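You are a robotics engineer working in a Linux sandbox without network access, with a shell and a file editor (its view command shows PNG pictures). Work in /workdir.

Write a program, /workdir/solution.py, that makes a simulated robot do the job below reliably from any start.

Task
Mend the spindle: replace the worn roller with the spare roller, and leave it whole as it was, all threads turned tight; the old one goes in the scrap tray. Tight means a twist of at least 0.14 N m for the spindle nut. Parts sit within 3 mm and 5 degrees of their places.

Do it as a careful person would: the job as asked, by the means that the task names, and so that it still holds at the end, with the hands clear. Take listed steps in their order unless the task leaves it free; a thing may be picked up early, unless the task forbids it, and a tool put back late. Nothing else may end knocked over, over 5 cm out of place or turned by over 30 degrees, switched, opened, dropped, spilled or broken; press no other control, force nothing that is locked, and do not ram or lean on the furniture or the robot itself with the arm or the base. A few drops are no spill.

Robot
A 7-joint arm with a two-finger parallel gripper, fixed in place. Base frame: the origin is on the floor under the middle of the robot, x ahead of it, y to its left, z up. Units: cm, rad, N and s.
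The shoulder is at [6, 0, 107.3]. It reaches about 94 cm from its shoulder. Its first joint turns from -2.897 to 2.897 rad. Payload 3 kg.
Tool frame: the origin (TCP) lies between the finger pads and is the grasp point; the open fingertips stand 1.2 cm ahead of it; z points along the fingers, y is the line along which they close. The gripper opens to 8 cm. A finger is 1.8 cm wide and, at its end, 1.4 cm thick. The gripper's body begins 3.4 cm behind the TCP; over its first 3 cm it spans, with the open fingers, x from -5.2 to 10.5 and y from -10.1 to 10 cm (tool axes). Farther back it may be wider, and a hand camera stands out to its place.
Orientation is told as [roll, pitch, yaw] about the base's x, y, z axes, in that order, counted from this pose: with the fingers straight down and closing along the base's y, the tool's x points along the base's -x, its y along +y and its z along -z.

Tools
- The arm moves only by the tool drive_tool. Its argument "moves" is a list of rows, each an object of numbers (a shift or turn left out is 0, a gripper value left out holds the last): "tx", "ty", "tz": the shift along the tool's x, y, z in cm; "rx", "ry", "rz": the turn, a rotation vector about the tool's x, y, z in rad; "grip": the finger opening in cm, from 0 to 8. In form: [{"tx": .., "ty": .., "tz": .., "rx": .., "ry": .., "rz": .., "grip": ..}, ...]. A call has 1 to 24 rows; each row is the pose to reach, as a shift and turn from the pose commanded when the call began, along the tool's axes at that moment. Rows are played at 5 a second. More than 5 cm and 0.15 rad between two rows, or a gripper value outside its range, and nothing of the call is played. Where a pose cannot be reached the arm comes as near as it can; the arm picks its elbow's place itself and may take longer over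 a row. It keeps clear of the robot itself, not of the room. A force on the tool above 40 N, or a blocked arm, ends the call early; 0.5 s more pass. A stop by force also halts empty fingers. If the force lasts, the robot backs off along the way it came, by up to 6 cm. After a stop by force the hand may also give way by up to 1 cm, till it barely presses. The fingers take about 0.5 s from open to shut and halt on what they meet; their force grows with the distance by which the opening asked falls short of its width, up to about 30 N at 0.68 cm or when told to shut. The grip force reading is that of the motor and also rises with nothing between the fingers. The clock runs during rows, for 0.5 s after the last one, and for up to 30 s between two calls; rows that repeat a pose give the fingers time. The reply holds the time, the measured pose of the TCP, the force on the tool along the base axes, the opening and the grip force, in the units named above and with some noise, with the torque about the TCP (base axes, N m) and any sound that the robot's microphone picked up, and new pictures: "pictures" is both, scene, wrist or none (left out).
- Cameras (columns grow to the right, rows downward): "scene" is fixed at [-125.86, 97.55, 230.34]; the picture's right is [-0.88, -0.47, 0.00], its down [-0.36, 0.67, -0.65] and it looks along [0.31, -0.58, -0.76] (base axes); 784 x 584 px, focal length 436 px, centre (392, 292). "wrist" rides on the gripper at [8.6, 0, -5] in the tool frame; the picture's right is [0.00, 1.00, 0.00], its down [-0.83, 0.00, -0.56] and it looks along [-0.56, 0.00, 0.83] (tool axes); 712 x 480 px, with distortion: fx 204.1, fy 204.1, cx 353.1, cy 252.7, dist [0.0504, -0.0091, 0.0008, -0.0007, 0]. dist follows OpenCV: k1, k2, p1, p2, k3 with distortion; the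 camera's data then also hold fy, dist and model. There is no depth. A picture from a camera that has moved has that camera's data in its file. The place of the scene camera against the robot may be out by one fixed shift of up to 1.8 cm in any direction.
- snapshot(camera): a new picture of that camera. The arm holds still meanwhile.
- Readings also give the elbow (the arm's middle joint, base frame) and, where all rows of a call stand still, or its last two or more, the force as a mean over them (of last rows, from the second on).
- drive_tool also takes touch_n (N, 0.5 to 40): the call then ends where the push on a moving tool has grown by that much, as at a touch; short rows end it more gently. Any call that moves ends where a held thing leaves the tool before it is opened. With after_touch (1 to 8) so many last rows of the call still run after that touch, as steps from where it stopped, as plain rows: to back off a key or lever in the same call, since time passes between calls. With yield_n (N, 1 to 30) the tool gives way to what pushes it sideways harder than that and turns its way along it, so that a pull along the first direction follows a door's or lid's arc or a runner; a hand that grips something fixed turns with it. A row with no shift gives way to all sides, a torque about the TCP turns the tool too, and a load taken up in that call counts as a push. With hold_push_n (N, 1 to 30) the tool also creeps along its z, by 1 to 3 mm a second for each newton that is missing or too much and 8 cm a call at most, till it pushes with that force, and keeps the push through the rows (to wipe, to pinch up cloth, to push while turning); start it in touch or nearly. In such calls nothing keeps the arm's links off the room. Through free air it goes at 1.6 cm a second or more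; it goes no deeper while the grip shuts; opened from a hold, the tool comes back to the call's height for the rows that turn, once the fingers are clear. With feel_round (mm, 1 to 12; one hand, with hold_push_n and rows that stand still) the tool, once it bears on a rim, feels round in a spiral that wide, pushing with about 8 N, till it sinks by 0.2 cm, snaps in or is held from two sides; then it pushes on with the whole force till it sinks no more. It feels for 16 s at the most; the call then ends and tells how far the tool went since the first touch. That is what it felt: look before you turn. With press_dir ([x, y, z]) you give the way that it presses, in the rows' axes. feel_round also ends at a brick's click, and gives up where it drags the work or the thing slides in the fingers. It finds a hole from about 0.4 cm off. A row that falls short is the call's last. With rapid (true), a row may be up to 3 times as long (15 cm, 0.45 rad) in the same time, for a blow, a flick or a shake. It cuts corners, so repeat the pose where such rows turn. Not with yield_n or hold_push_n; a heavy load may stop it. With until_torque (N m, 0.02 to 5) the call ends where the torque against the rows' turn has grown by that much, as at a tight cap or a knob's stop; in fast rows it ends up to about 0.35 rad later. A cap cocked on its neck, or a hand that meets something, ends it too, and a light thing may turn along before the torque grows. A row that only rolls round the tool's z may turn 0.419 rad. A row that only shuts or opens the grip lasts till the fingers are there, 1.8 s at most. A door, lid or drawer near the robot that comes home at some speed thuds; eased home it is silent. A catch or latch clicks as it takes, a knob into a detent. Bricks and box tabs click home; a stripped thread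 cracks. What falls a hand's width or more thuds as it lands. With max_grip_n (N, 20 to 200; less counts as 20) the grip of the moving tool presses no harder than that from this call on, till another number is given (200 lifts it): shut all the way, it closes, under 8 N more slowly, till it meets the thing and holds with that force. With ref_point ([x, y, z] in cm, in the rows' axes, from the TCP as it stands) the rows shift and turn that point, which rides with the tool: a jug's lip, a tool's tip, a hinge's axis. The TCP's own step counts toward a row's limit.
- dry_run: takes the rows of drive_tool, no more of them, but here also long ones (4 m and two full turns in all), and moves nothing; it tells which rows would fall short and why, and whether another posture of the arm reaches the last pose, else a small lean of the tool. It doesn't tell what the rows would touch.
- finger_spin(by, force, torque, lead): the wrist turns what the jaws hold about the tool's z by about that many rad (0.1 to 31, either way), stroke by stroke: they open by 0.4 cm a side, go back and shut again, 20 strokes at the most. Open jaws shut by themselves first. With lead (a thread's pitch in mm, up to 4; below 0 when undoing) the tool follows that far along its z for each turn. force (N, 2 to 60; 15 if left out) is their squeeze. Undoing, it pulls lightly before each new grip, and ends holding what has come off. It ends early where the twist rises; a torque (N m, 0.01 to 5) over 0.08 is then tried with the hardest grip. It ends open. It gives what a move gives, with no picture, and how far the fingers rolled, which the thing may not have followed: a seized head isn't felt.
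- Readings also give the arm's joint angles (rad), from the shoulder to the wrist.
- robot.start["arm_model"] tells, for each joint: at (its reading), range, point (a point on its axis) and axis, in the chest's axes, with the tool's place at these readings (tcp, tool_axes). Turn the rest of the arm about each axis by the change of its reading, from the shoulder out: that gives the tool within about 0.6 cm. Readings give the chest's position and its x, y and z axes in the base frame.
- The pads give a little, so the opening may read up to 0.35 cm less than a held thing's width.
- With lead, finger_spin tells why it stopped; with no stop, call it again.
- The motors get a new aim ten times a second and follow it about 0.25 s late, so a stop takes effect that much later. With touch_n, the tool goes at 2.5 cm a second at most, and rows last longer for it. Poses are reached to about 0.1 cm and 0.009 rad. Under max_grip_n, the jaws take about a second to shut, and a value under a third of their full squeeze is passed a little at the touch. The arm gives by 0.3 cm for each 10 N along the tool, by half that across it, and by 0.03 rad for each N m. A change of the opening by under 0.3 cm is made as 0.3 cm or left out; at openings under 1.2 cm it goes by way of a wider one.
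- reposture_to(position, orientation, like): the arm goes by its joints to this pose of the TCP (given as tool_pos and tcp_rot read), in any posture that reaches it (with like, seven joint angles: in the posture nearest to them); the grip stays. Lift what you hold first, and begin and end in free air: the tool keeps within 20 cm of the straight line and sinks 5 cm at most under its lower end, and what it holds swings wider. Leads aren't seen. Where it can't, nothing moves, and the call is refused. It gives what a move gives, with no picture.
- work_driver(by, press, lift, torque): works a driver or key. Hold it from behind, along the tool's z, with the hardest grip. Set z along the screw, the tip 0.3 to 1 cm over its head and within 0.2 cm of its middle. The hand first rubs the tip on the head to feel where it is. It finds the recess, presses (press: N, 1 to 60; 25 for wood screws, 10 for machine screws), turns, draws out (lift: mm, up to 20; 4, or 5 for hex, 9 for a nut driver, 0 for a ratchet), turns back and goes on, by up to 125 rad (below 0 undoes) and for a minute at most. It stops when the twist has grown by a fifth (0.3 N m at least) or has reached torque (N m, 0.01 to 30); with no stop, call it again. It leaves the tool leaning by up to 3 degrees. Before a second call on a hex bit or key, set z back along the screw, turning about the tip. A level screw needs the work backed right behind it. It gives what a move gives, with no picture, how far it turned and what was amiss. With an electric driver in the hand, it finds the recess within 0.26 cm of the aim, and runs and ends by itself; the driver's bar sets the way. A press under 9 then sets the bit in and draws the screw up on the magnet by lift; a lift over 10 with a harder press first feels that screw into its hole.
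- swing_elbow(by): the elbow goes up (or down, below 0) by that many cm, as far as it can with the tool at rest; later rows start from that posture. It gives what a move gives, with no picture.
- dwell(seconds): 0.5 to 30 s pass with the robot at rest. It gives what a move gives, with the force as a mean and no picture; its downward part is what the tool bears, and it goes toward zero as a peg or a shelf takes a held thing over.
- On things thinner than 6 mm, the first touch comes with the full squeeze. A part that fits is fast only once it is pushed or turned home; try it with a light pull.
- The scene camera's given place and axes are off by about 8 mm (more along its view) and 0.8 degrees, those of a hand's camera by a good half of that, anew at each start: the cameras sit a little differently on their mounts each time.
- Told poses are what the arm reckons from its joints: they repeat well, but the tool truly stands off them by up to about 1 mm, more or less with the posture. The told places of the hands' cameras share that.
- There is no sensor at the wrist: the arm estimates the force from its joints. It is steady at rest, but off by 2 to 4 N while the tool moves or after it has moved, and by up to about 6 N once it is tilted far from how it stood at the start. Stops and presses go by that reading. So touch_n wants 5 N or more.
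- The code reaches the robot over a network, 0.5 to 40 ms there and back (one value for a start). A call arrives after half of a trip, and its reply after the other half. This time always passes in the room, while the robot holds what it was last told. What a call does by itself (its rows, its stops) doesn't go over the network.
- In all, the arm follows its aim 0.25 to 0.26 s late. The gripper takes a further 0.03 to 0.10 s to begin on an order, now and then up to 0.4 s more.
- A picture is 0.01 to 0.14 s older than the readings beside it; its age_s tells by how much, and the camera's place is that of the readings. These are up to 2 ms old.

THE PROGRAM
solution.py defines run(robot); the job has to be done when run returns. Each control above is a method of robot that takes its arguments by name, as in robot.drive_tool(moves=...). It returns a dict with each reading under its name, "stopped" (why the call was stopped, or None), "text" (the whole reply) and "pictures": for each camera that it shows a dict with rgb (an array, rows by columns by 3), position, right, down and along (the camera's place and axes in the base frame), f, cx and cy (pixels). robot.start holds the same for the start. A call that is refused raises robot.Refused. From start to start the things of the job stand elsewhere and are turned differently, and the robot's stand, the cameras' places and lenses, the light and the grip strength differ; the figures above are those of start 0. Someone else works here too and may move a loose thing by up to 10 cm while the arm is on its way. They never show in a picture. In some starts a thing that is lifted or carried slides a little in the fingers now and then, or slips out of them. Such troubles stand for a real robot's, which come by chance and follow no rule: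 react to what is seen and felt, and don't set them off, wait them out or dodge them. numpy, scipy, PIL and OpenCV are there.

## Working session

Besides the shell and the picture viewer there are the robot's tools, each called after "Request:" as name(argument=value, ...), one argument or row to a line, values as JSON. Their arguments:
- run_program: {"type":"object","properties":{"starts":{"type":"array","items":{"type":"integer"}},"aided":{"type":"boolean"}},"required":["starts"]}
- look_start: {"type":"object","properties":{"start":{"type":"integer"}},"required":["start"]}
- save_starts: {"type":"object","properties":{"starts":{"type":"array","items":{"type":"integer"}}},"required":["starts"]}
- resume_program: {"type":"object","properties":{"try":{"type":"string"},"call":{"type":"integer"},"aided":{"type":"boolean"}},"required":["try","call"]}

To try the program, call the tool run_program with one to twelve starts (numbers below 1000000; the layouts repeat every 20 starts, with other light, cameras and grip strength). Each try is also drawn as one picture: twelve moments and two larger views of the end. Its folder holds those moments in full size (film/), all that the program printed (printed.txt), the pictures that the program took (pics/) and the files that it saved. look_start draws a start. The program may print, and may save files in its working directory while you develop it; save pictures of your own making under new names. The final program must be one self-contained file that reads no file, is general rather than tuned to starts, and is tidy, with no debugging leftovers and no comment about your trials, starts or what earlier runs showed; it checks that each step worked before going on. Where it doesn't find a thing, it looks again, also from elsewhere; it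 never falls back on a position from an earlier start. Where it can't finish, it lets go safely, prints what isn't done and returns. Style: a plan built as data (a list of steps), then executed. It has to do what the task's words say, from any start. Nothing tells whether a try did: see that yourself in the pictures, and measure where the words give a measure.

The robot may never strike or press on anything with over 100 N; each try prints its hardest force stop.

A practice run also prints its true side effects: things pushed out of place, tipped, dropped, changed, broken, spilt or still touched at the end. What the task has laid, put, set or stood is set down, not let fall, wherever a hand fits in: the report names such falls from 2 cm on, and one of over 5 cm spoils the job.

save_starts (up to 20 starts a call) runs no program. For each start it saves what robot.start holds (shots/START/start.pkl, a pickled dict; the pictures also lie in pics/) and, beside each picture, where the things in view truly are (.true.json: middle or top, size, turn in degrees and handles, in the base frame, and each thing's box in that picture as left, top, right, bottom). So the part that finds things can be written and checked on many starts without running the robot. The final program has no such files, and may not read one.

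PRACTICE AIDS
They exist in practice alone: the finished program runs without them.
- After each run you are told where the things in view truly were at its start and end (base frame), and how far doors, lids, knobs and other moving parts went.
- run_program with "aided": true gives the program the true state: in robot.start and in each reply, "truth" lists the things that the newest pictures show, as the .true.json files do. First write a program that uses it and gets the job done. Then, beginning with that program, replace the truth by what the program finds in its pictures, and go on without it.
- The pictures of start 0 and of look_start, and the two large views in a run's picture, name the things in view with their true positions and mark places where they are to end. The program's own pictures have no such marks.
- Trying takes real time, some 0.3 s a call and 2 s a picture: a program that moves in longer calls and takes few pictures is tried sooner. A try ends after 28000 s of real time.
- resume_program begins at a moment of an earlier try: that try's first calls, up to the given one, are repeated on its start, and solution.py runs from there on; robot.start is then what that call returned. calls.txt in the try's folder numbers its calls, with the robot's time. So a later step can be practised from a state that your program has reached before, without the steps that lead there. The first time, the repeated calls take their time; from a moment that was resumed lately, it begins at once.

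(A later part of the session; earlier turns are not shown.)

```bash
cd /workdir && cat dev/f_job.py
```

```text
# ------------------------------------------------------------------------------------- the job

WORK_HEADING = -1.05  # the hand's heading at the spindle, less the spindle's bearing
TILTS = (-0.45, 0.87)  # how far the hand can tilt at the bench
TOUCH, BUMP = 8.0, 14.0  # N
TIGHT = 0.28  # N m, twice the least twist that is asked for
PAD_GIVE = 0.08
# Heading less bearing, tilt, and place (ahead, left, up) from the nut's top.
FAR_VIEWS = [(-3.14, 0.0, (2, 0, 12)), (-1.9, 0.3, (-2, -5, 11))]
NEAR_VIEWS = [(-4.5, 0.0, (0, 0, 4)), (-3.4, 0.0, (-4, 5, 3.5)), (-2.3, 0.0, (0, -6, 3.5)),
              (-1.05, 0.0, (0, 0, 3)), (-0.5, 0.6, (-3, 6, 5)), (-1.6, SLANT, (-4, -5, 4)),
              (-1.05, SLANT, (-2, 0, 3.5)), (-1.05, 0.6, (-6, 0, 12))]


def opening_for(name):
    return 2 * SHAPES[name].radius + 1.2


def crowding(room):
    """The cost of a pose that leaves this much room round the hand."""
    return 3 * max(2.5 - room, 0)


@dataclass(frozen=True)
class Hold:
    """How a part is taken."""
    place: Place
    tilt: float  # the hand's tilt for carrying it and setting it down
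    width: float
    proper: bool = False  # whether it can go onto the shaft or into the tray in this grip


class Guess:
    """The odds of where, beside the place aimed at, a held part's bore lines up with the shaft."""

    def __init__(self):
        self.shifts = grid(span(0.6, 0.02), span(0.6, 0.02), [0.0])
        self.odds = (1 + (apart(self.shifts, 0 * UP) / 0.12) ** 2) ** -2.0

    def best(self):
        return self.shifts[np.argmax(ndimage.gaussian_filter(self.odds.reshape(61, 61), 2))]

    def missed(self, shift, least, most):
        """Takes in a try that was off by between `least` and `most`."""
        off = apart(self.shifts, shift)
        self.odds *= np.clip(0.5 + np.minimum(off - least, most - off) / 0.06, 0.04, 1)


class Job:
    """The robot's skills at this bench, and what it knows while it works."""

    def __init__(self, robot):
        self.robot = robot
        self.arm = Arm(robot)
        self.chain = self.arm.chain
        eye, axes = told_pose(robot.start["pictures"]["wrist"])
        self.tool = ((self.arm.pos - eye) @ axes, axes.T @ self.arm.rot)
        self.mount = np.zeros(6)
        self.scene = None
        self.heading = 0.0
        self.held = None
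        self.hold = None
        self.shunned = []  # spots where a part was looked for in vain
        self.blocked = []  # poses of the tool on the way to which something was met
        self.nut_height = None
        self.nut_tight = False

    def look(self):
        picture = self.robot.snapshot(camera="wrist")["pictures"]["wrist"]
        load = self.held and (self.scene.middle(self.held), 1.35 * SHAPES[self.held].radius)
        return View(picture, self.mount, self.tool, self.arm.opening, load)

    # Getting to know the bench

    def sweep(self):
        """Looks round until three pictures agree on where the spindle stands."""
        shoulder, views = self.chain.shoulder, []

        def look_toward(bearing):
            self.arm.reposture(shoulder + 48 * compass(bearing) + 9 * UP, attitude(bearing + np.pi, -0.15))
            views.append(self.look())
            return find_spindle(views[-5:], shoulder)

        ahead = self.chain.bearing(self.arm.pos)
        for aside in (0.0, 0.45, -0.45, 0.9, -0.9, 1.35, -1.35):
            top, count = look_toward(ahead + aside)
            for beside in (0.0, 0.3, -0.3):
                if 0 < count < 3:
                    top, count = look_toward(self.chain.bearing(top) + beside)
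            if count >= 3:
                return [view for view in views if spindle_score(view, top[None])[0] > 0.2], top
        raise Trouble("the spindle was not found")

    def circle(self, top, stations, aside, go):
        """Pictures of the nut from these stations, all turned round it by `aside`."""
        for heading, tilt, offset in stations:
            heading += self.chain.bearing(top) + aside
            pos, rot = top + turn(UP * heading) @ offset, attitude(heading, tilt)
            if self.chain.reaches(pos, rot):
                go(pos, rot)
                yield self.look()

    def survey(self):
        """Finds the spindle, trues the camera on its nut and maps the bench."""
        views, top = self.sweep()
        self.mount, top, _ = calibrate(views, top, 2.0)
        for stations, go in ((FAR_VIEWS, self.arm.reposture), (NEAR_VIEWS, self.arm.move)):
            for aside in (0.0, -0.3, 0.2):
                views += self.circle(top, stations, aside, go)
                self.mount, top, count = calibrate(views, top, 1.3)
                note('calibrated', top, count, len(views), self.mount)
                if count >= 0.6 * len(views):
                    break
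            else:
                raise Trouble("the pictures do not agree on the spindle's nut")
        self.heading = self.chain.bearing(top) + WORK_HEADING
        self.scene = scene = Scene(views, top, self.chain.bearing(top))
        scene.spot_tray(views[-2:], scene.base, 32)
        score, place = scene.spot_part("spare roller", views[-5:], scene.base, 32, [UP])
        note('spare', score, place and place.foot, 'tray', scene.tray)
        if score > SEEN:
            scene.parts["spare roller"] = place
        self.nut_height = self.feel_nut()

    def feel_nut(self):
        """The height of the nut's top, from a touch with the shut fingers."""
        arm, top = self.arm, self.scene.top
        self.travel(top, attitude(self.heading), grip=0.0)
        touched = arm.set_height(top[2] + 2.4, touch=BUMP) or arm.set_height(top[2] + 0.5, step=0.1, touch=TOUCH)
        height = arm.pos[2] - FINGERTIP[2]
        note('felt', height, top)
        self.rise()
        if not touched:
            raise Trouble("the nut is not where it should be")
        return height

    def find_things(self):
        """Looks again, from elsewhere, for what the survey did not show."""
        scene = self.scene
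        if scene.tray is None and not any(scene.spot_tray([view], scene.base, 36)
                                          for view in self.vantages(scene.base)):
            raise Trouble("the tray was not found")
        if scene.parts["spare roller"].site == "lost":
            self.search("spare roller")

    # Getting about

    def cruise_height(self, rot):
        """The tool's height at which it and its load pass over the spindle."""
        hang = max(self.standoff(rot)[2], 1.4) if self.held else 2.5
        return self.scene.top[2] + 1.4 + hang

    def rise(self):
        """Goes straight up till the hand and its load are clear of the spindle's top."""
        height = self.cruise_height(self.arm.aim_rot)
        if self.arm.pos[2] < height - 0.5:
            self.arm.set_height(height, step=1.2 if self.held else 3.0)

    def routes(self, goal, rot):
        """Lists of poses that lead to a pose. A load is not turned over the spindle if that can be helped."""
        start, first, top = self.arm.aim_pos, self.arm.aim_rot, self.scene.top
        if self.held and np.linalg.norm(turn_vector(first.T @ rot)) > 0.3 and apart(start, goal) > 8:
            way = 7 * (goal - start) / apart(start, goal)
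            if apart(start, top) < 3:
                yield [(start + way, first), (goal, rot)]
            elif apart(goal, top) < 3:
                yield [(goal - way, rot), (goal, rot)]
        yield [(goal, rot)]
        for nearer in (0, 5, 10, 15):
            for point in (start, goal):
                via = level(point, max(start[2], goal[2])) - nearer * compass(self.chain.bearing(point))
                yield [(via, first), (via, rot), (goal, rot)]

    def travel(self, pos, rot, grip=None):
        """Goes over the spindle's top to the point above `pos`."""
        arm = self.arm
        self.rise()
        above = level(pos, self.cruise_height(rot))
        if not self.held and abs(arm.joints[2]) > 0.25 and self.chain.reaches(above + 6 * UP, rot):
            arm.set_height(above[2] + 6)
            arm.reposture(above + 6 * UP, rot)
        routes = (route for route in self.routes(above, rot)
                  if self.chain.passes([(arm.aim_pos, arm.aim_rot), *route]))
        for pose in next(routes, [(above, rot)]):
            arm.move(*pose, step=2.0 if self.held else 3.0, grip=grip)

    def descend(self, pos, rot=None, step=1.0):
        """Makes a move that ends at the first unexpected touch."""
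        if self.arm.move(pos, rot, step, touch=BUMP):
            self.blocked.append((pos, self.arm.aim_rot))
            raise Trouble("something is in the way")

    def approach(self, name, pos, rot):
        """Goes down to a pose from above; aside at the present height only if that is short and clear."""
        arm, hand = self.arm, hand_points(opening_for(name))
        above = level(pos, max(arm.aim_pos[2], pos[2]))
        path = self.chain.path((arm.aim_pos, arm.aim_rot), (above, rot), 0.5)
        if len(path) > 4 or any(self.scene.gap(point + hand @ axes.T, name) < 0.2 for point, axes in path):
            self.travel(pos, rot)
        else:
            arm.move(above, rot)
        self.descend(pos, step=2.0)

    def choose(self, name, options):
        """The best of (cost, position, attitude, ...) for the tool; lack of room adds to the cost."""
        hand, least, best = hand_points(opening_for(name)), np.inf, None
        for cost, pos, rot, *more in sorted(options, key=lambda option: option[0]):
            if cost >= least:
                break
            cost += sum(12 * (apart(pos, point) < 3 and np.abs(rot - axes).max() < 0.4) for point, axes in self.blocked)
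            room = self.scene.gap(pos + hand @ rot.T, name)
            if room < 0.3 or cost + crowding(room) >= least:
                continue
            joints = self.chain.solve(pos, rot)
            if joints is None or self.chain.solve(level(pos, self.scene.top[2] + 4.5), rot) is None:
                continue
            centres, radii = self.chain.bulk(joints)
            room = min(room, self.scene.gap(centres, name, radii) - 1.0)
            cost += crowding(room) + 10 * max(0.45 - joints[5], 0) + 5 * max(1.0 - joints[3], 0)
            if room > 0.3 and cost < least:
                least, best = cost, (pos, rot, *more)
        if best is None:
            raise NoRoom(f"there is no room for the hand at the {name}")
        note('choose', name, least, best[0], self.chain.wound(*best[:2]), np.arccos(min(-best[1][2,2],1)), [(h.tilt,h.width,h.proper) for h in best[2:]])
        return best

    def attitudes(self, point, tilt, step=0.2):
        """Attitudes at a point, each with a cost for turning away from the heading used at the spindle."""
        return [(0.8 * abs(wound - WORK_HEADING), attitude(self.chain.bearing(point) + wound, tilt))
                for wound in np.arange(-5.25, 0.3, step)]

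    # Keeping track of things

    def refresh(self, view):
        """Follows the tray and the parts on the bench, which somebody may have moved."""
        scene = self.scene
        if scene.in_sight(view, scene.tray):
            scene.spot_tray([view], scene.tray, 14)
        for name in scene.loose(None):
            place, middle = scene.parts[name], scene.middle(name)
            around = middle + grid([-1.5, 1.5], [-1.5, 1.5], [0.0])
            if place.site == "bench" and place.upright and not place.unsure and scene.in_sight(view, around).all() \
                    and scene.refit(name, view, 0.6)[0] < 0.8 * SEEN:
                score, place = scene.spot_part(name, [view], middle, 12, [UP])
                note('missing', name, score, place and place.foot)
                if score > 1.2 * SEEN:
                    scene.parts[name] = place

    def vantages(self, centre):
        """Pictures from above: from three sides of a point, and then from all round the spindle."""
        points = [centre + 6 * compass(self.heading + angle) for angle in (np.pi, 1.2, -1.2)]
        points += [self.scene.base + radius * compass(self.heading + angle + radius / 8)
                   for radius in (11, 21) for angle in np.arange(5) * 0.4 * np.pi]
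        for point in points:
            for heading, tilt in ((WORK_HEADING, 0.6), (-np.pi, 0.0)):
                rot = attitude(self.chain.bearing(point) + heading, tilt)
                pos = level(point, self.cruise_height(rot)) - 4 * compass(heading_of(rot))
                if self.scene.gap(pos + hand_points(8) @ rot.T, None) > 1.5 and self.chain.solve(pos, rot) is not None:
                    self.travel(pos, rot, grip=8.0)
                    yield self.look()
                    break

    def search(self, name):
        """Looks for a part: on the spindle, and standing or lying on the bench."""
        scene, last = self.scene, self.scene.parts[name]
        if apart(last.foot, scene.top) < 3 and last.foot[2] > scene.base[2] + 4 and self.found_on_spindle(name):
            return
        views, best = [], (0.0, None)
        for view in self.vantages(last.foot):
            views.append(view)
            if len(views) >= 3:
                found = scene.spot_part(name, views[-3:], last.foot, 42, [UP, *LYING], self.shunned)
                best = max(best, found, key=lambda item: item[0])
                note('search', name, found[0], found[1] and found[1].foot, found[1] and found[1].axis)
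                if best[0] > max(0.36 - 0.025 * len(views), 0.18):
                    scene.parts[name] = replace(best[1], unsure=True)
                    scene.spot_neighbours(name, views[-3:])
                    return
        raise Trouble(f"the {name} was not found")

    def found_on_spindle(self, name):
        """Looks for a part on its seat, on the shaft's shoulder and on its end. If in doubt, feels for it."""
        scene, shape = self.scene, SHAPES[name]
        self.travel(scene.top + compass(self.heading), attitude(self.heading), grip=6.0)
        view = self.look()
        perches = [(SEATS[name], 0.15), (SHAFT_SHOULDER, 0.15), (NUT_CAUGHT, 0.8)]
        scores = [climb(lambda feet: part_score([view], shape, feet), scene.top + height * UP, FLAT, reach, 0.05)[1]
                  for height, reach in perches]
        note('on spindle', name, scores)
        clear = max(scores) > CLEAR
        height = perches[np.argmax(scores)][0] if clear else SEATS[name]
        scene.parts[name] = replace(scene.parts[name], site="spindle", foot=scene.top + height * UP, axis=UP)
        if not clear:
            self.reach_down_shaft(name)
            if not self.pinch(2 * shape.radius):
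                scene.parts[name] = replace(scene.parts[name], site="lost")
            note('pinch', name, self.arm.opening)
            self.arm.fingers(opening_for(name))
        return scene.parts[name].site == "spindle"

    def confirm(self, name):
        """Takes a close look at a loose part, and marks it as lost if it is not there."""
        scene, view = self.scene, self.look()
        before = scene.parts[name]
< truncated lines 307-422 >
...t `place` from then on."""
        name, self.held = self.held, None
        self.scene.parts[name] = place
        self.arm.fingers(opening_for(name))

    def standoff(self, rot):
        """From a spot on the floor to the tool, when the held part or else a fingertip is about to touch it."""
        grip, shape = self.scene.parts[self.held], SHAPES[self.held]
        axis = rot @ grip.axis
        offset = shape.resting_height(axis) * UP - axis * shape.height / 2 - rot @ grip.foot
        lowest = (offset + rot @ FINGERTIP)[2] - 0.9 * abs(rot[2, 0])
        return offset + max(0.15 - lowest, 0.0) * UP

    def set_down(self, pos, rot):
        """Lowers the held part until it touches, lets go, and looks how it rests there."""
        arm, scene, name = self.arm, self.scene, self.held
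        self.descend(pos + 1.8 * UP, rot, step=2.0)
        if not arm.set_height(pos[2] - 1.0, step=0.15, touch=TOUCH):
            self.blocked.append((pos, rot))
            raise Trouble("there is nothing to set the part on")
        note('set down', self.held, arm.pos - pos, arm.reply['wrist_force'])
        spot = scene.floor(arm.pos + arm.rot @ scene.middle(name))
        askew = (rot @ scene.parts[name].axis)[2] < 0.98
        self.release(Place(scene.site_at(spot), spot, UP, heading_of(rot), askew))
        arm.set_height(arm.pos[2] + 1.2 + SHAPES[name].height + 1.5 * askew, step=1.5)
        if self.confirm(name):
            # Seen from straight above, the nut's two ends look alike.
            scene.parts[name] = replace(scene.parts[name], unsure=bool(SHAPES[name].neck and self.hold.tilt))

    def park(self):
        """Sets the held part on a free spot of the bench, after a look whether that is still free."""
        name, scene, tried = self.held, self.scene, None
        ways = [(cost, self.standoff(rot), rot) for cost, rot in self.attitudes(scene.base, self.hold.tilt)]
        for _ in range(4):
            pos, rot = self.choose(name, [(cost + more, spot + offset, rot)
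                                          for cost, spot in scene.parking(name) for more, offset, rot in ways])
            if tried is not None and apart(pos, tried) < 0.01:
                break
            self.travel(pos, rot)
            self.refresh(self.look())
            tried = pos
        self.set_down(pos, rot)

    def scrap(self):
        """Sets the held part in the tray, with a look at the tray from high up and one from closer by."""
        scene, name = self.scene, self.held
        for height in (None, 16, 9, 9):
            pos, rot = self.choose(name, [
                (cost + apart(shift, 0 * UP), scene.floor(scene.tray + shift) + self.standoff(rot), rot)
                for cost, rot in self.attitudes(scene.tray, 0.8 * self.hold.tilt)
                for shift in grid([-1.5, 0, 1.5], [-1.5, 0, 1.5], [0])])
            carrying = attitude(heading_of(rot), self.hold.tilt)
            self.approach(name, level(pos, pos[2] + height if height else self.cruise_height(carrying)), carrying)
            view, before = self.look(), scene.tray
            if not scene.spot_tray([view], before, 14):
                self.blocked.append((pos, rot))
                raise Trouble("the tray is not to be seen")
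            if height == 9 and apart(before, scene.tray) < 0.8:
                return self.set_down(pos, rot)
        raise Trouble("the tray does not stay in its place")

    # Work at the shaft

    def over_shaft(self, height, shift=0.0):
        """The tool's place that has the held part's foot on the shaft's axis, at a height from the top."""
        return self.scene.top + height * UP + shift - self.arm.aim_rot @ self.scene.parts[self.held].foot

    def foot_height(self):
        """The held part's height, counted from the top of the tight nut."""
        return (self.arm.pos + self.arm.rot @ self.scene.parts[self.held].foot - self.scene.top)[2]

    def peck(self, rot, shift, start, end, step):
        """Lowers the held part beside the shaft's axis; gives the shift it had and the height of a touch."""
        arm = self.arm
        if self.foot_height() < start - 0.1:
            arm.set_height(self.over_shaft(start)[2])
        above = self.scene.top + start * UP - rot @ self.scene.parts[self.held].foot
        arm.settle(above + shift, rot, within=0.025)
        shift = (arm.pos - above) * [1, 1, 0]
        touched = arm.set_height(above[2] + end - start, step=step, touch=TOUCH)
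        note('peck', self.held, shift, touched, self.foot_height(), arm.reply['wrist_force'], arm.joints[2])
        return shift, self.foot_height() if touched else None

    def thread_on(self, rot):
        """Feels the held part over the shaft's end and past its shoulder."""
        guess, start = Guess(), SHAFT_END + 0.9
        for _ in range(14):
            shift, height = self.peck(rot, guess.best(), start, SHAFT_SHOULDER - 0.7, 0.15)
            if height is None:
                return
            guess.missed(shift, *((0.15, np.inf) if height > SHAFT_END - 0.4 else (0.055, 0.25)))
            start = height + 0.3
        raise Trouble(f"the {self.held} does not go onto the shaft")

    def fit(self):
        """Slides the held part down the shaft onto its seat; the nut is screwed on."""
        arm, name = self.arm, self.held
        rot = attitude(self.heading, self.hold.tilt)
        self.travel(self.scene.top - rot @ self.scene.parts[name].foot, rot)
        if name == "nut":
            return self.screw_on(rot)
        self.thread_on(rot)
        seat = self.over_shaft(SEATS[name])[2]
        if self.foot_height() > SEATS[name] + 0.9:
            arm.set_height(seat + 0.8, step=0.5, touch=BUMP)
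        arm.set_height(seat - 0.6, step=0.15, touch=TOUCH)
        note('seated', name, self.foot_height() - SEATS[name], arm.reply['wrist_force'])
        if self.foot_height() > SEATS[name] + 1.0:
            raise Trouble(f"the {name} sticks on the shaft")
        self.release(Place("spindle", self.scene.seat(name), UP))
        self.found_on_spindle(name)

    def nut_on_thread(self):
        """Whether the held nut stays put under a light pull."""
        arm, low = self.arm, self.arm.pos[2]
        arm.set_height(low + 0.7, step=0.1, touch=12.0)
        stays = arm.pos[2] < low + 0.3
        note('pull', stays, arm.pos[2] - low, arm.reply['wrist_force'])
        if stays:
            arm.set_height(low)
        return stays

    def spin(self, by, **limits):
        """One run of the wrist on the nut; gives why it stopped and how far the fingers rolled."""
        arm, scene = self.arm, self.scene
        arm.settle(*self.spindle_grip("nut"))
        arm.call("finger_spin", by=float(by), lead=np.copysign(PITCH, by), force=30.0, **limits)
        rolled = abs(arm.reply.get("fingers rolled", 0.0))
        height = scene.parts["nut"].foot[2] - scene.top[2] - np.sign(by) * rolled * PITCH / (20 * np.pi)
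        scene.parts["nut"] = Place("spindle", scene.top + np.clip(height, SEATS["nut"], NUT_CAUGHT) * UP, UP)
        note('spin', by, rolled, height, arm.pos - scene.top, arm.reply['stopped'])
        return arm.reply["stopped"] or "", rolled

    def unscrew(self):
        """Spins the nut up its thread until a light pull takes it along."""
        arm, scene = self.arm, self.scene
        self.nut_tight = False
        for by in (20, 20, 14) + (4,) * 15:
            place = scene.parts["nut"]
            self.close_on("nut", Hold(place, 0.0, 2 * SHAPES["nut"].radius))
            if not self.nut_on_thread():
                return
            self.release(place)
            if "come off" in self.spin(-by)[0]:
                foot = arm.pos - (FINGERTIP[2] + GRIPS["nut"][1]) * UP
                scene.parts["nut"] = Place("spindle", foot, UP)
            else:
                arm.settle(*self.spindle_grip("nut"))
        raise Trouble("the nut does not come off")

    def first_turn(self):
        """Turns the nut onto the thread without letting go of it."""
        arm = self.arm
        axis = arm.pos + arm.rot @ self.scene.parts["nut"].foot
        pos, rot = arm.pos - 0.12 * UP, arm.rot
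        path = [(axis + turn(-UP * angle) @ (pos - axis) - UP * angle * PITCH / (20 * np.pi),
                 turn(-UP * angle) @ rot) for angle in np.arange(33) * 0.13]
        arm.play(path[:17])
        arm.play(path[17:])
        note('first turn', self.foot_height(), arm.reply['wrist_force'], arm.reply['wrist_torque'], arm.joints)

    def start_nut(self, rot):
        """Feels for the place where the nut sinks below the shaft's flat end, and starts it there."""
        guess = Guess()
        _, flat = self.peck(rot, 0.45 * rot[:, 1], SHAFT_END + 0.9, SHAFT_END - 0.9, 0.1)
        for _ in range(10 if flat is not None else 0):
            shift, height = self.peck(rot, guess.best(), flat + 0.25, flat - 0.9, 0.1)
            if height is None:
                break
            flat = max(flat, height)
            if height < flat - 0.16:
                self.first_turn()
                if self.nut_on_thread():
                    return
            guess.missed(shift, *((0.07, 0.22) if height < flat - 0.06 else (0.14, np.inf)))
        raise Trouble("the nut does not catch the thread")

    def screw_on(self, rot):
        """Screws the nut down until the twist is there at once, and feels whether it is as low as it was."""
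        scene = self.scene
        self.start_nut(rot)
        self.release(Place("spindle", scene.top + NUT_CAUGHT * UP, UP))
        for _ in range(8):
            stopped, rolled = self.spin(20, torque=TIGHT)
            if "nothing" in stopped:
                scene.parts["nut"] = replace(scene.parts["nut"], site="lost")
                raise Trouble("the nut left the shaft")
            if "twist" in stopped and rolled < 1.0:
                self.nut_tight = abs(self.feel_nut() - self.nut_height) < 0.2
                break
        if not self.nut_tight:
            raise Trouble("the nut does not pull tight on its seat")

    # The steps of the plan

    def settled(self, name):
        """Whether a part rests as it should at its present site."""
        place = self.scene.parts[name]
        if place.site == "spindle":
            return self.nut_tight if name == "nut" else \
                not place.unsure and place.foot[2] < self.scene.seat(name)[2] + 0.3
        return not place.unsure if place.site == "tray" else place.upright

    def advance(self, name, site):
        """Takes a part one stage nearer to a site."""
        now = self.scene.parts[name].site
        if now == "lost":
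            self.search(name)
        elif now == "spindle":
            self.take_off(name)
        elif now != "hand":
            self.pick(name)
        elif site == "bench" or not self.hold.proper:
            self.park()
        elif site == "tray":
            self.scrap()
        else:
            self.fit()

    def bring(self, name, site):
        """Brings a part to a site from wherever it is, and again if it gets lost on the way."""
        scene, troubles = self.scene, []
        self.shunned, self.blocked = [], []
        for _ in range(40):
            place = scene.parts[name]
            if place.site == site and self.settled(name):
                return
            try:
                self.advance(name, site)
            except Slipped:
                note('SLIP', name, self.arm.pos)
                self.release(Place("lost", self.arm.pos + self.arm.rot @ scene.parts[name].foot, UP, unsure=True))
            except Trouble as trouble:
                note('TROUBLE', name, trouble)
                place = scene.parts[name]
                if isinstance(trouble, NoRoom) and place.site == site == "tray":
                    return
                if isinstance(trouble, NoRoom) and place.site != "hand":
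                    self.shunned.append(place.foot)
                    scene.parts[name] = replace(place, site="lost")
                troubles.append(str(trouble))
                if troubles.count(str(trouble)) > 3:
                    raise
                if self.held:
                    self.hold = replace(self.hold, proper=False)
        raise Trouble(f"the {name} did not get to the {site}")

    def check_tray(self):
        """Looks whether the worn roller is still in the tray, and puts it back if not."""
        scene, name = self.scene, "worn roller"
        view = next(self.vantages(scene.tray), None)
        if view is not None and scene.spot_tray([view], scene.tray, 14):
            score, place = scene.refit(name, view, 1.2)
            note('tray check', score, scene.past_tray(place.foot))
            scene.parts[name] = replace(place, site=scene.site_at(place.foot) if score > 0.7 * SEEN else "lost")
            if scene.parts[name].site == "lost":
                self.search(name)
        if scene.parts[name].site != "tray":
            self.bring(name, "tray")

    def withdraw(self):
        self.rise()
        self.arm.set_height(self.scene.top[2] + 12)

    def let_go(self):
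        """Frees the hand after a step has failed."""
        if self.scene is None:
            return
        for action in (lambda: self.held and self.bring(self.held, "bench"),
                       lambda: self.held and self.arm.set_height(self.scene.base[2], step=0.5, touch=TOUCH),
                       lambda: self.held and self.release(self.hold.place),
                       self.withdraw):
            with suppress(Trouble, self.robot.Refused):
                action()


Step = namedtuple("Step", "words action arguments", defaults=[()])

PLAN = [
    Step("survey the bench", Job.survey),
    Step("find the tray and the spare roller", Job.find_things),
    Step("unscrew the nut", Job.bring, ("nut", "bench")),
    Step("take off the bush", Job.bring, ("bush", "bench")),
    Step("take off the collar", Job.bring, ("collar", "bench")),
    Step("take off the upper roller", Job.bring, ("upper roller", "bench")),
    Step("take off the spacer", Job.bring, ("spacer", "bench")),
    Step("put the worn roller in the tray", Job.bring, ("worn roller", "tray")),
    Step("fit the spare roller", Job.bring, ("spare roller", "spindle")),
    Step("put back the spacer", Job.bring, ("spacer", "spindle")),
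    Step("put back the upper roller", Job.bring, ("upper roller", "spindle")),
    Step("put back the collar", Job.bring, ("collar", "spindle")),
    Step("put back the bush", Job.bring, ("bush", "spindle")),
    Step("screw the nut tight", Job.bring, ("nut", "spindle")),
    Step("check the tray", Job.check_tray),
    Step("take the hand away", Job.withdraw),
]


def run(robot):
    job = Job(robot)
    for index, step in enumerate(PLAN):
        try:
            step.action(job, *step.arguments)
        except (Trouble, robot.Refused) as trouble:
            job.let_go()
            print(f"Stopped: {trouble}. Not done:", "; ".join(left.words for left in PLAN[index:]))
            return
    print("The spindle is mended.")
```

```bash
cd /workdir && sed -n 300,425p dev/f_job.py
```

```text
            self.arm.fingers(opening_for(name))
        return scene.parts[name].site == "spindle"

    def confirm(self, name):
        """Takes a close look at a loose part, and marks it as lost if it is not there."""
        scene, view = self.scene, self.look()
        before = scene.parts[name]
        unsure = before.unsure or not before.upright
        score, place = scene.refit(name, view, 1.2)
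        if unsure or SEEN < score < 1.5 * SEEN:
            score, place = scene.refit_fallen(name, view)
        note('close', name, score, place.foot - before.foot, place.axis)
        if score < (0.7 if unsure else 1.0) * SEEN:
            self.shunned.append(before.foot)
            place = replace(before, site="lost")
        scene.parts[name] = place
        return place.site != "lost"

    # Taking hold

    def pinch(self, width):
        """Shuts the fingers and tells whether they halt on something of this width."""
        self.arm.fingers(0.0)
        note('closed', width, self.arm.opening, self.arm.reply['grasp_force'], self.arm.reply['wrist_force'], self.arm.joints)
        return abs(self.arm.opening + PAD_GIVE - width) < 0.35

    def close_on(self, name, hold):
        """Grips a part and works out how it sits in the fingers."""
        arm, place = self.arm, hold.place
        if not self.pinch(hold.width):
            arm.fingers(opening_for(name))
            self.scene.parts[name] = replace(place, site="lost")
            raise Trouble(f"the fingers missed the {name}")
        self.held, self.hold, arm.held_width = name, hold, arm.opening
        axis, half = place.axis @ arm.rot, SHAPES[name].height / 2
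        middle = ((place.foot - arm.pos) @ arm.rot + half * axis) * [1, 0, 1]
        self.scene.parts[name] = Place("hand", middle - half * axis, axis)

    def spindle_grip(self, name):
        """The tool's pose for a part on the spindle."""
        tilt, lift = GRIPS[name]
        rot = attitude(self.heading, tilt)
        return self.scene.parts[name].foot + lift * UP - rot @ pad_point(tilt), rot

    def reach_down_shaft(self, name):
        """Puts the open fingers round a part on the spindle."""
        pos, rot = self.spindle_grip(name)
        self.travel(pos, rot, grip=opening_for(name))
        self.refresh(self.look())
        self.descend(pos + 0.6 * UP)
        self.arm.settle(pos, rot)

    def take_off(self, name):
        """Takes a part off the spindle; the nut is unscrewed."""
        arm, scene = self.arm, self.scene
        self.reach_down_shaft(name)
        if name == "nut":
            self.unscrew()
        else:
            place = scene.parts[name]
            centred = place.foot[2] < scene.top[2] + SHAFT_SHOULDER + 0.1
            self.close_on(name, Hold(place, GRIPS[name][0], 2 * SHAPES[name].radius, centred))
        if arm.set_height(self.cruise_height(arm.aim_rot), step=0.5, touch=20.0):
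            raise Trouble(f"the {name} sticks on the shaft")

    def grips(self, name):
        """Ways to grip a loose part, as (cost, position, attitude, hold)."""
        return self.grips_standing(name) if abs(self.scene.parts[name].axis[2]) > 0.93 else self.grips_lying(name)

    def grips_standing(self, name):
        """The part's proper grip, and others for tight spots. One that is upside down is to be laid on its side."""
        place, shape = self.scene.parts[name], SHAPES[name]
        floor, width = self.scene.middle(name) - shape.height / 2 * UP, 2 * shape.radius
        kinds = [(0, *GRIPS[name], pad_point(GRIPS[name][0]))]
        kinds += [(7 + 10 * higher, tilt, max(shape.height - 1.5, 0.25) + higher,
                   FINGERTIP if shape.height > 2 else pad_point(tilt))
                  for tilt in (SLANT, 0.4, 0.0, TILTS[0]) for higher in (0.0, 0.4)]
        for cost, tilt, lift, offset in kinds:
            hold = Hold(place, tilt, width, cost == 0 and place.axis[2] > 0.999)
            if not place.upright:
                hold = Hold(place, TILTS[tilt < 0], width)
                cost += 100 * max(1.2 - abs(hold.tilt - tilt), 0)
            attitudes = self.attitudes(floor, tilt, 0.1)
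            if place.heading is not None:
                attitudes.append((-2, attitude(place.heading, tilt)))
            for more, rot in attitudes:
                yield cost + more, floor + lift * UP - rot @ offset, rot, hold

    def grips_lying(self, name):
        """Grips across a lying part, to tilt it upright, and on its ends, to get it out of a tight spot."""
        place, shape, middle = self.scene.parts[name], SHAPES[name], self.scene.middle(name)
        along = np.arctan2(place.axis[1], place.axis[0])
        lies = [place] if shape.neck else [place, place.flipped(shape)]
        for tilt, heading, depth in grid([TILTS[0], -0.2, 0.0, 0.4, SLANT], [along, along + np.pi], [1.75, 2.2]):
            cost, back = 10 * (depth - 1.75) + abs(tilt), max(depth - shape.radius, 0.0)
            rot = attitude(heading, tilt)
            for lie in lies:
                wanted = tilt + np.arctan2(lie.axis @ compass(heading), lie.axis[2])
                hold = Hold(lie, np.clip(wanted, *TILTS), 2 * shape.radius)
                yield cost + 10 * abs(wanted - hold.tilt), middle - back * rot[:, 2], rot, hold
            if abs(place.axis[2]) < 0.3:
                rot = attitude(heading + np.pi / 2, tilt)
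                yield cost + 13, middle - back * rot[:, 2], rot, Hold(place, tilt, shape.height - shape.neck / 2)

    def pick(self, name):
        """Takes a part from the bench, after a look from high up and one from close by."""
        arm, scene = self.arm, self.scene
        self.travel(*self.choose(name, self.grips(name))[:2], grip=opening_for(name))
        self.refresh(self.look())
        pos, rot, _ = self.choose(name, self.grips(name))
        scene.parts[name] = replace(scene.parts[name], heading=heading_of(rot))
        self.approach(name, pos + (1.2 + max(SHAPES[name].height, 2.5 * (not scene.parts[name].upright))) * UP, rot)
        if self.confirm(name):
            pos, rot, hold = self.choose(name, self.grips(name))
            self.approach(name, pos + 0.4 * UP, rot)
            arm.settle(pos, rot)
            self.close_on(name, hold)
            self.rise()

    # Letting go

    def release(self, place):
        """Opens the fingers; the part is at `place` from then on."""
        name, self.held = self.held, None
        self.scene.parts[name] = place
        self.arm.fingers(opening_for(name))
```

```bash
cd /workdir && grep -n "upper" runs/027_start718/notes.txt | cut -c1-220 | head -70; cat runs/027_start718/printed.txt | tail
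```

```text
38:c118 p22 t370 choose upper roller 5.938 [16.11 77.13 77.66] -1.205 0.000 []
40:c120 p23 t374 choose upper roller 5.938 [16.11 77.13 77.66] -1.205 0.000 []
41:c122 p23 t388 set down upper roller [-0.07 0.07 -0.01] [1.70 0.00 -1.10]
42:c125 p24 t391 close upper roller 0.673 [0.05 0.00 0.00] [0.00 0.00 1.00]
78:c225 p38 t576 choose upper roller -1.914 [16.11 77.20 77.64] -1.206 0.000 [(0.0, 3.2, np.True_)]
79:c229 p39 t580 choose upper roller -1.914 [16.11 77.20 77.64] -1.206 0.000 [(0.0, 3.2, np.True_)]
80:c232 p40 t587 close upper roller -0.035 [-0.40 0.65 0.00] [0.00 0.00 1.00]
81:c239 p43 t594 search upper roller 0.632 [8.85 80.88 74.09] [0.00 0.00 1.00]
82:c239 p43 t594 choose upper roller 7.000 [8.10 80.48 76.84] -1.059 0.785 [(0.7853981633974483, 3.2, False)]
84:c243 p44 t612 choose upper roller 7.000 [8.10 80.48 76.84] -1.059 0.785 [(0.7853981633974483, 3.2, False)]
85:c246 p45 t621 close upper roller 0.760 [0.00 -0.08 0.00] [0.00 0.00 1.00]
86:c246 p45 t621 choose upper roller 5.000 [8.10 80.40 76.84] -1.059 0.785 [(0.7853981633974483, 3.2, False)]
88:c253 p45 t633 choose upper roller 4.896 [19.81 75.61 76.87] -1.355 0.785 []
89:c255 p46 t636 choose upper roller 4.896 [19.81 75.61 76.87] -1.355 0.785 []
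90:c257 p46 t649 set down upper roller [0.00 0.06 -0.02] [1.40 -0.80 -1.30]
91:c260 p47 t651 close upper roller 0.788 [0.02 -0.05 0.00] [0.00 0.00 1.00]
92:c260 p47 t651 choose upper roller 5.821 [19.81 75.62 76.84] -1.355 0.785 [(0.7853981633974483, 3.2, False)]
93:c263 p48 t654 choose upper roller 5.821 [19.81 75.62 76.84] -1.355 0.785 [(0.7853981633974483, 3.2, False)]
94:c266 p49 t662 close upper roller 0.784 [0.02 0.01 0.00] [0.00 0.00 1.00]
95:c266 p49 t662 choose upper roller 5.817 [19.83 75.63 76.84] -1.355 0.785 [(0.7853981633974483, 3.2, False)]
97:c273 p49 t673 choose upper roller 4.998 [19.81 75.61 76.83] -1.355 0.785 []
98:c275 p50 t675 choose upper roller 4.998 [19.81 75.61 76.83] -1.355 0.785 []
99:c277 p50 t688 set down upper roller [0.00 0.01 -0.00] [-0.30 1.20 -1.10]
100:c280 p51 t691 close upper roller 0.784 [-0.07 -0.02 0.00] [0.00 0.00 1.00]
101:c280 p51 t691 choose upper roller 5.837 [19.73 75.60 76.84] -1.356 0.785 [(0.7853981633974483, 3.2, False)]
102:c283 p52 t694 choose upper roller 5.837 [19.73 75.60 76.84] -1.356 0.785 [(0.7853981633974483, 3.2, False)]
103:c286 p53 t702 close upper roller 0.800 [0.03 -0.03 0.00] [0.00 0.00 1.00]
104:c286 p53 t702 choose upper roller 5.829 [19.76 75.57 76.84] -1.356 0.785 [(0.7853981633974483, 3.2, False)]
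106:c294 p53 t713 choose upper roller 4.931 [19.73 75.61 76.86] -1.356 0.785 []
107:c296 p54 t715 choose upper roller 4.931 [19.73 75.61 76.86] -1.356 0.785 []
108:c298 p54 t728 set down upper roller [-0.03 0.08 -0.05] [1.50 0.40 -1.70]
109:c301 p55 t731 close upper roller 0.791 [-0.02 -0.05 0.00] [0.00 0.00 1.00]
110:c301 p55 t731 choose upper roller 5.837 [19.74 75.64 76.84] -1.356 0.785 [(0.7853981633974483, 3.2, False)]
111:c304 p56 t734 choose upper roller 5.837 [19.74 75.64 76.84] -1.356 0.785 [(0.7853981633974483, 3.2, False)]
112:c307 p57 t742 close upper roller 0.801 [0.02 0.00 0.00] [0.00 0.00 1.00]
113:c307 p57 t742 choose upper roller 5.834 [19.76 75.64 76.84] -1.356 0.785 [(0.7853981633974483, 3.2, False)]
115:c314 p57 t753 choose upper roller 4.940 [19.75 75.61 76.86] -1.356 0.785 []
116:c316 p58 t754 choose upper roller 4.940 [19.75 75.61 76.86] -1.356 0.785 []
117:c318 p58 t768 set down upper roller [0.04 -0.03 -0.01] [2.00 -1.70 -1.30]
118:c321 p59 t770 close upper roller 0.796 [-0.01 -0.04 0.00] [0.00 0.00 1.00]
119:c321 p59 t770 choose upper roller 5.874 [19.82 75.54 76.84] -1.355 0.785 [(0.7853981633974483, 3.2, False)]
120:c324 p60 t773 choose upper roller 5.874 [19.82 75.54 76.84] -1.355 0.785 [(0.7853981633974483, 3.2, False)]
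121:c327 p61 t781 close upper roller 0.782 [-0.02 0.02 0.00] [0.00 0.00 1.00]
122:c327 p61 t781 choose upper roller 5.820 [19.80 75.56 76.84] -1.355 0.785 [(0.7853981633974483, 3.2, False)]
124:c332 p61 t790 choose upper roller 5.038 [19.82 75.61 76.82] -1.355 0.785 []
125:c334 p62 t792 choose upper roller 5.038 [19.82 75.61 76.82] -1.355 0.785 []
126:c336 p62 t806 set down upper roller [-0.07 -0.04 0.02] [-0.10 0.40 0.00]
127:c339 p63 t808 close upper roller 0.780 [0.00 0.01 0.00] [0.00 0.00 1.00]
128:c339 p63 t808 choose upper roller 5.836 [19.72 75.58 76.84] -1.356 0.785 [(0.7853981633974483, 3.2, False)]
129:c342 p64 t811 choose upper roller 5.836 [19.72 75.58 76.84] -1.356 0.785 [(0.7853981633974483, 3.2, False)]
130:c345 p65 t819 close upper roller 0.775 [0.00 -0.05 0.00] [0.00 0.00 1.00]
131:c345 p65 t819 choose upper roller 5.834 [19.72 75.53 76.84] -1.356 0.785 [(0.7853981633974483, 3.2, False)]
133:c353 p65 t831 choose upper roller 4.956 [19.82 75.61 76.85] -1.355 0.785 []
134:c355 p66 t832 choose upper roller 4.956 [19.82 75.61 76.85] -1.355 0.785 []
135:c357 p66 t845 set down upper roller [-0.03 0.05 0.01] [0.80 -0.30 -1.60]
136:c360 p67 t848 close upper roller 0.786 [0.02 -0.05 0.00] [0.00 0.00 1.00]
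137:c360 p67 t848 choose upper roller 5.828 [19.78 75.61 76.84] -1.356 0.785 [(0.7853981633974483, 3.2, False)]
138:c363 p68 t851 choose upper roller 5.828 [19.78 75.61 76.84] -1.356 0.785 [(0.7853981633974483, 3.2, False)]
139:c366 p69 t859 close upper roller 0.808 [0.00 -0.03 0.00] [0.00 0.00 1.00]
140:c366 p69 t859 choose upper roller 5.825 [19.78 75.58 76.84] -1.355 0.785 [(0.7853981633974483, 3.2, False)]
142:c374 p69 t870 choose upper roller 4.889 [19.84 75.61 76.87] -1.355 0.785 []
143:c376 p70 t872 choose upper roller 4.889 [19.84 75.61 76.87] -1.355 0.785 []
144:c378 p70 t885 set down upper roller [0.00 -0.07 -0.04] [0.90 -1.00 -0.90]
145:c381 p71 t888 close upper roller 0.789 [0.00 0.01 0.00] [0.00 0.00 1.00]
146:c381 p71 t888 choose upper roller 5.820 [19.79 75.55 76.84] -1.355 0.785 [(0.7853981633974483, 3.2, False)]
147:c384 p72 t891 choose upper roller 5.820 [19.79 75.55 76.84] -1.355 0.785 [(0.7853981633974483, 3.2, False)]
148:c387 p73 t899 close upper roller 0.794 [-0.02 -0.01 0.00] [0.00 0.00 1.00]
149:c387 p73 t899 choose upper roller 5.824 [19.77 75.54 76.84] -1.355 0.785 [(0.7853981633974483, 3.2, False)]
151:c393 p73 t909 choose upper roller 4.816 [19.82 75.61 76.89] -1.355 0.785 []
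152:c395 p74 t911 choose upper roller 4.816 [19.82 75.61 76.89] -1.355 0.785 []
Stopped: the upper roller did not get to the spindle. Not done: put back the upper roller; put back the collar; put back the bush; screw the nut tight; check the tray; take the hand away
```

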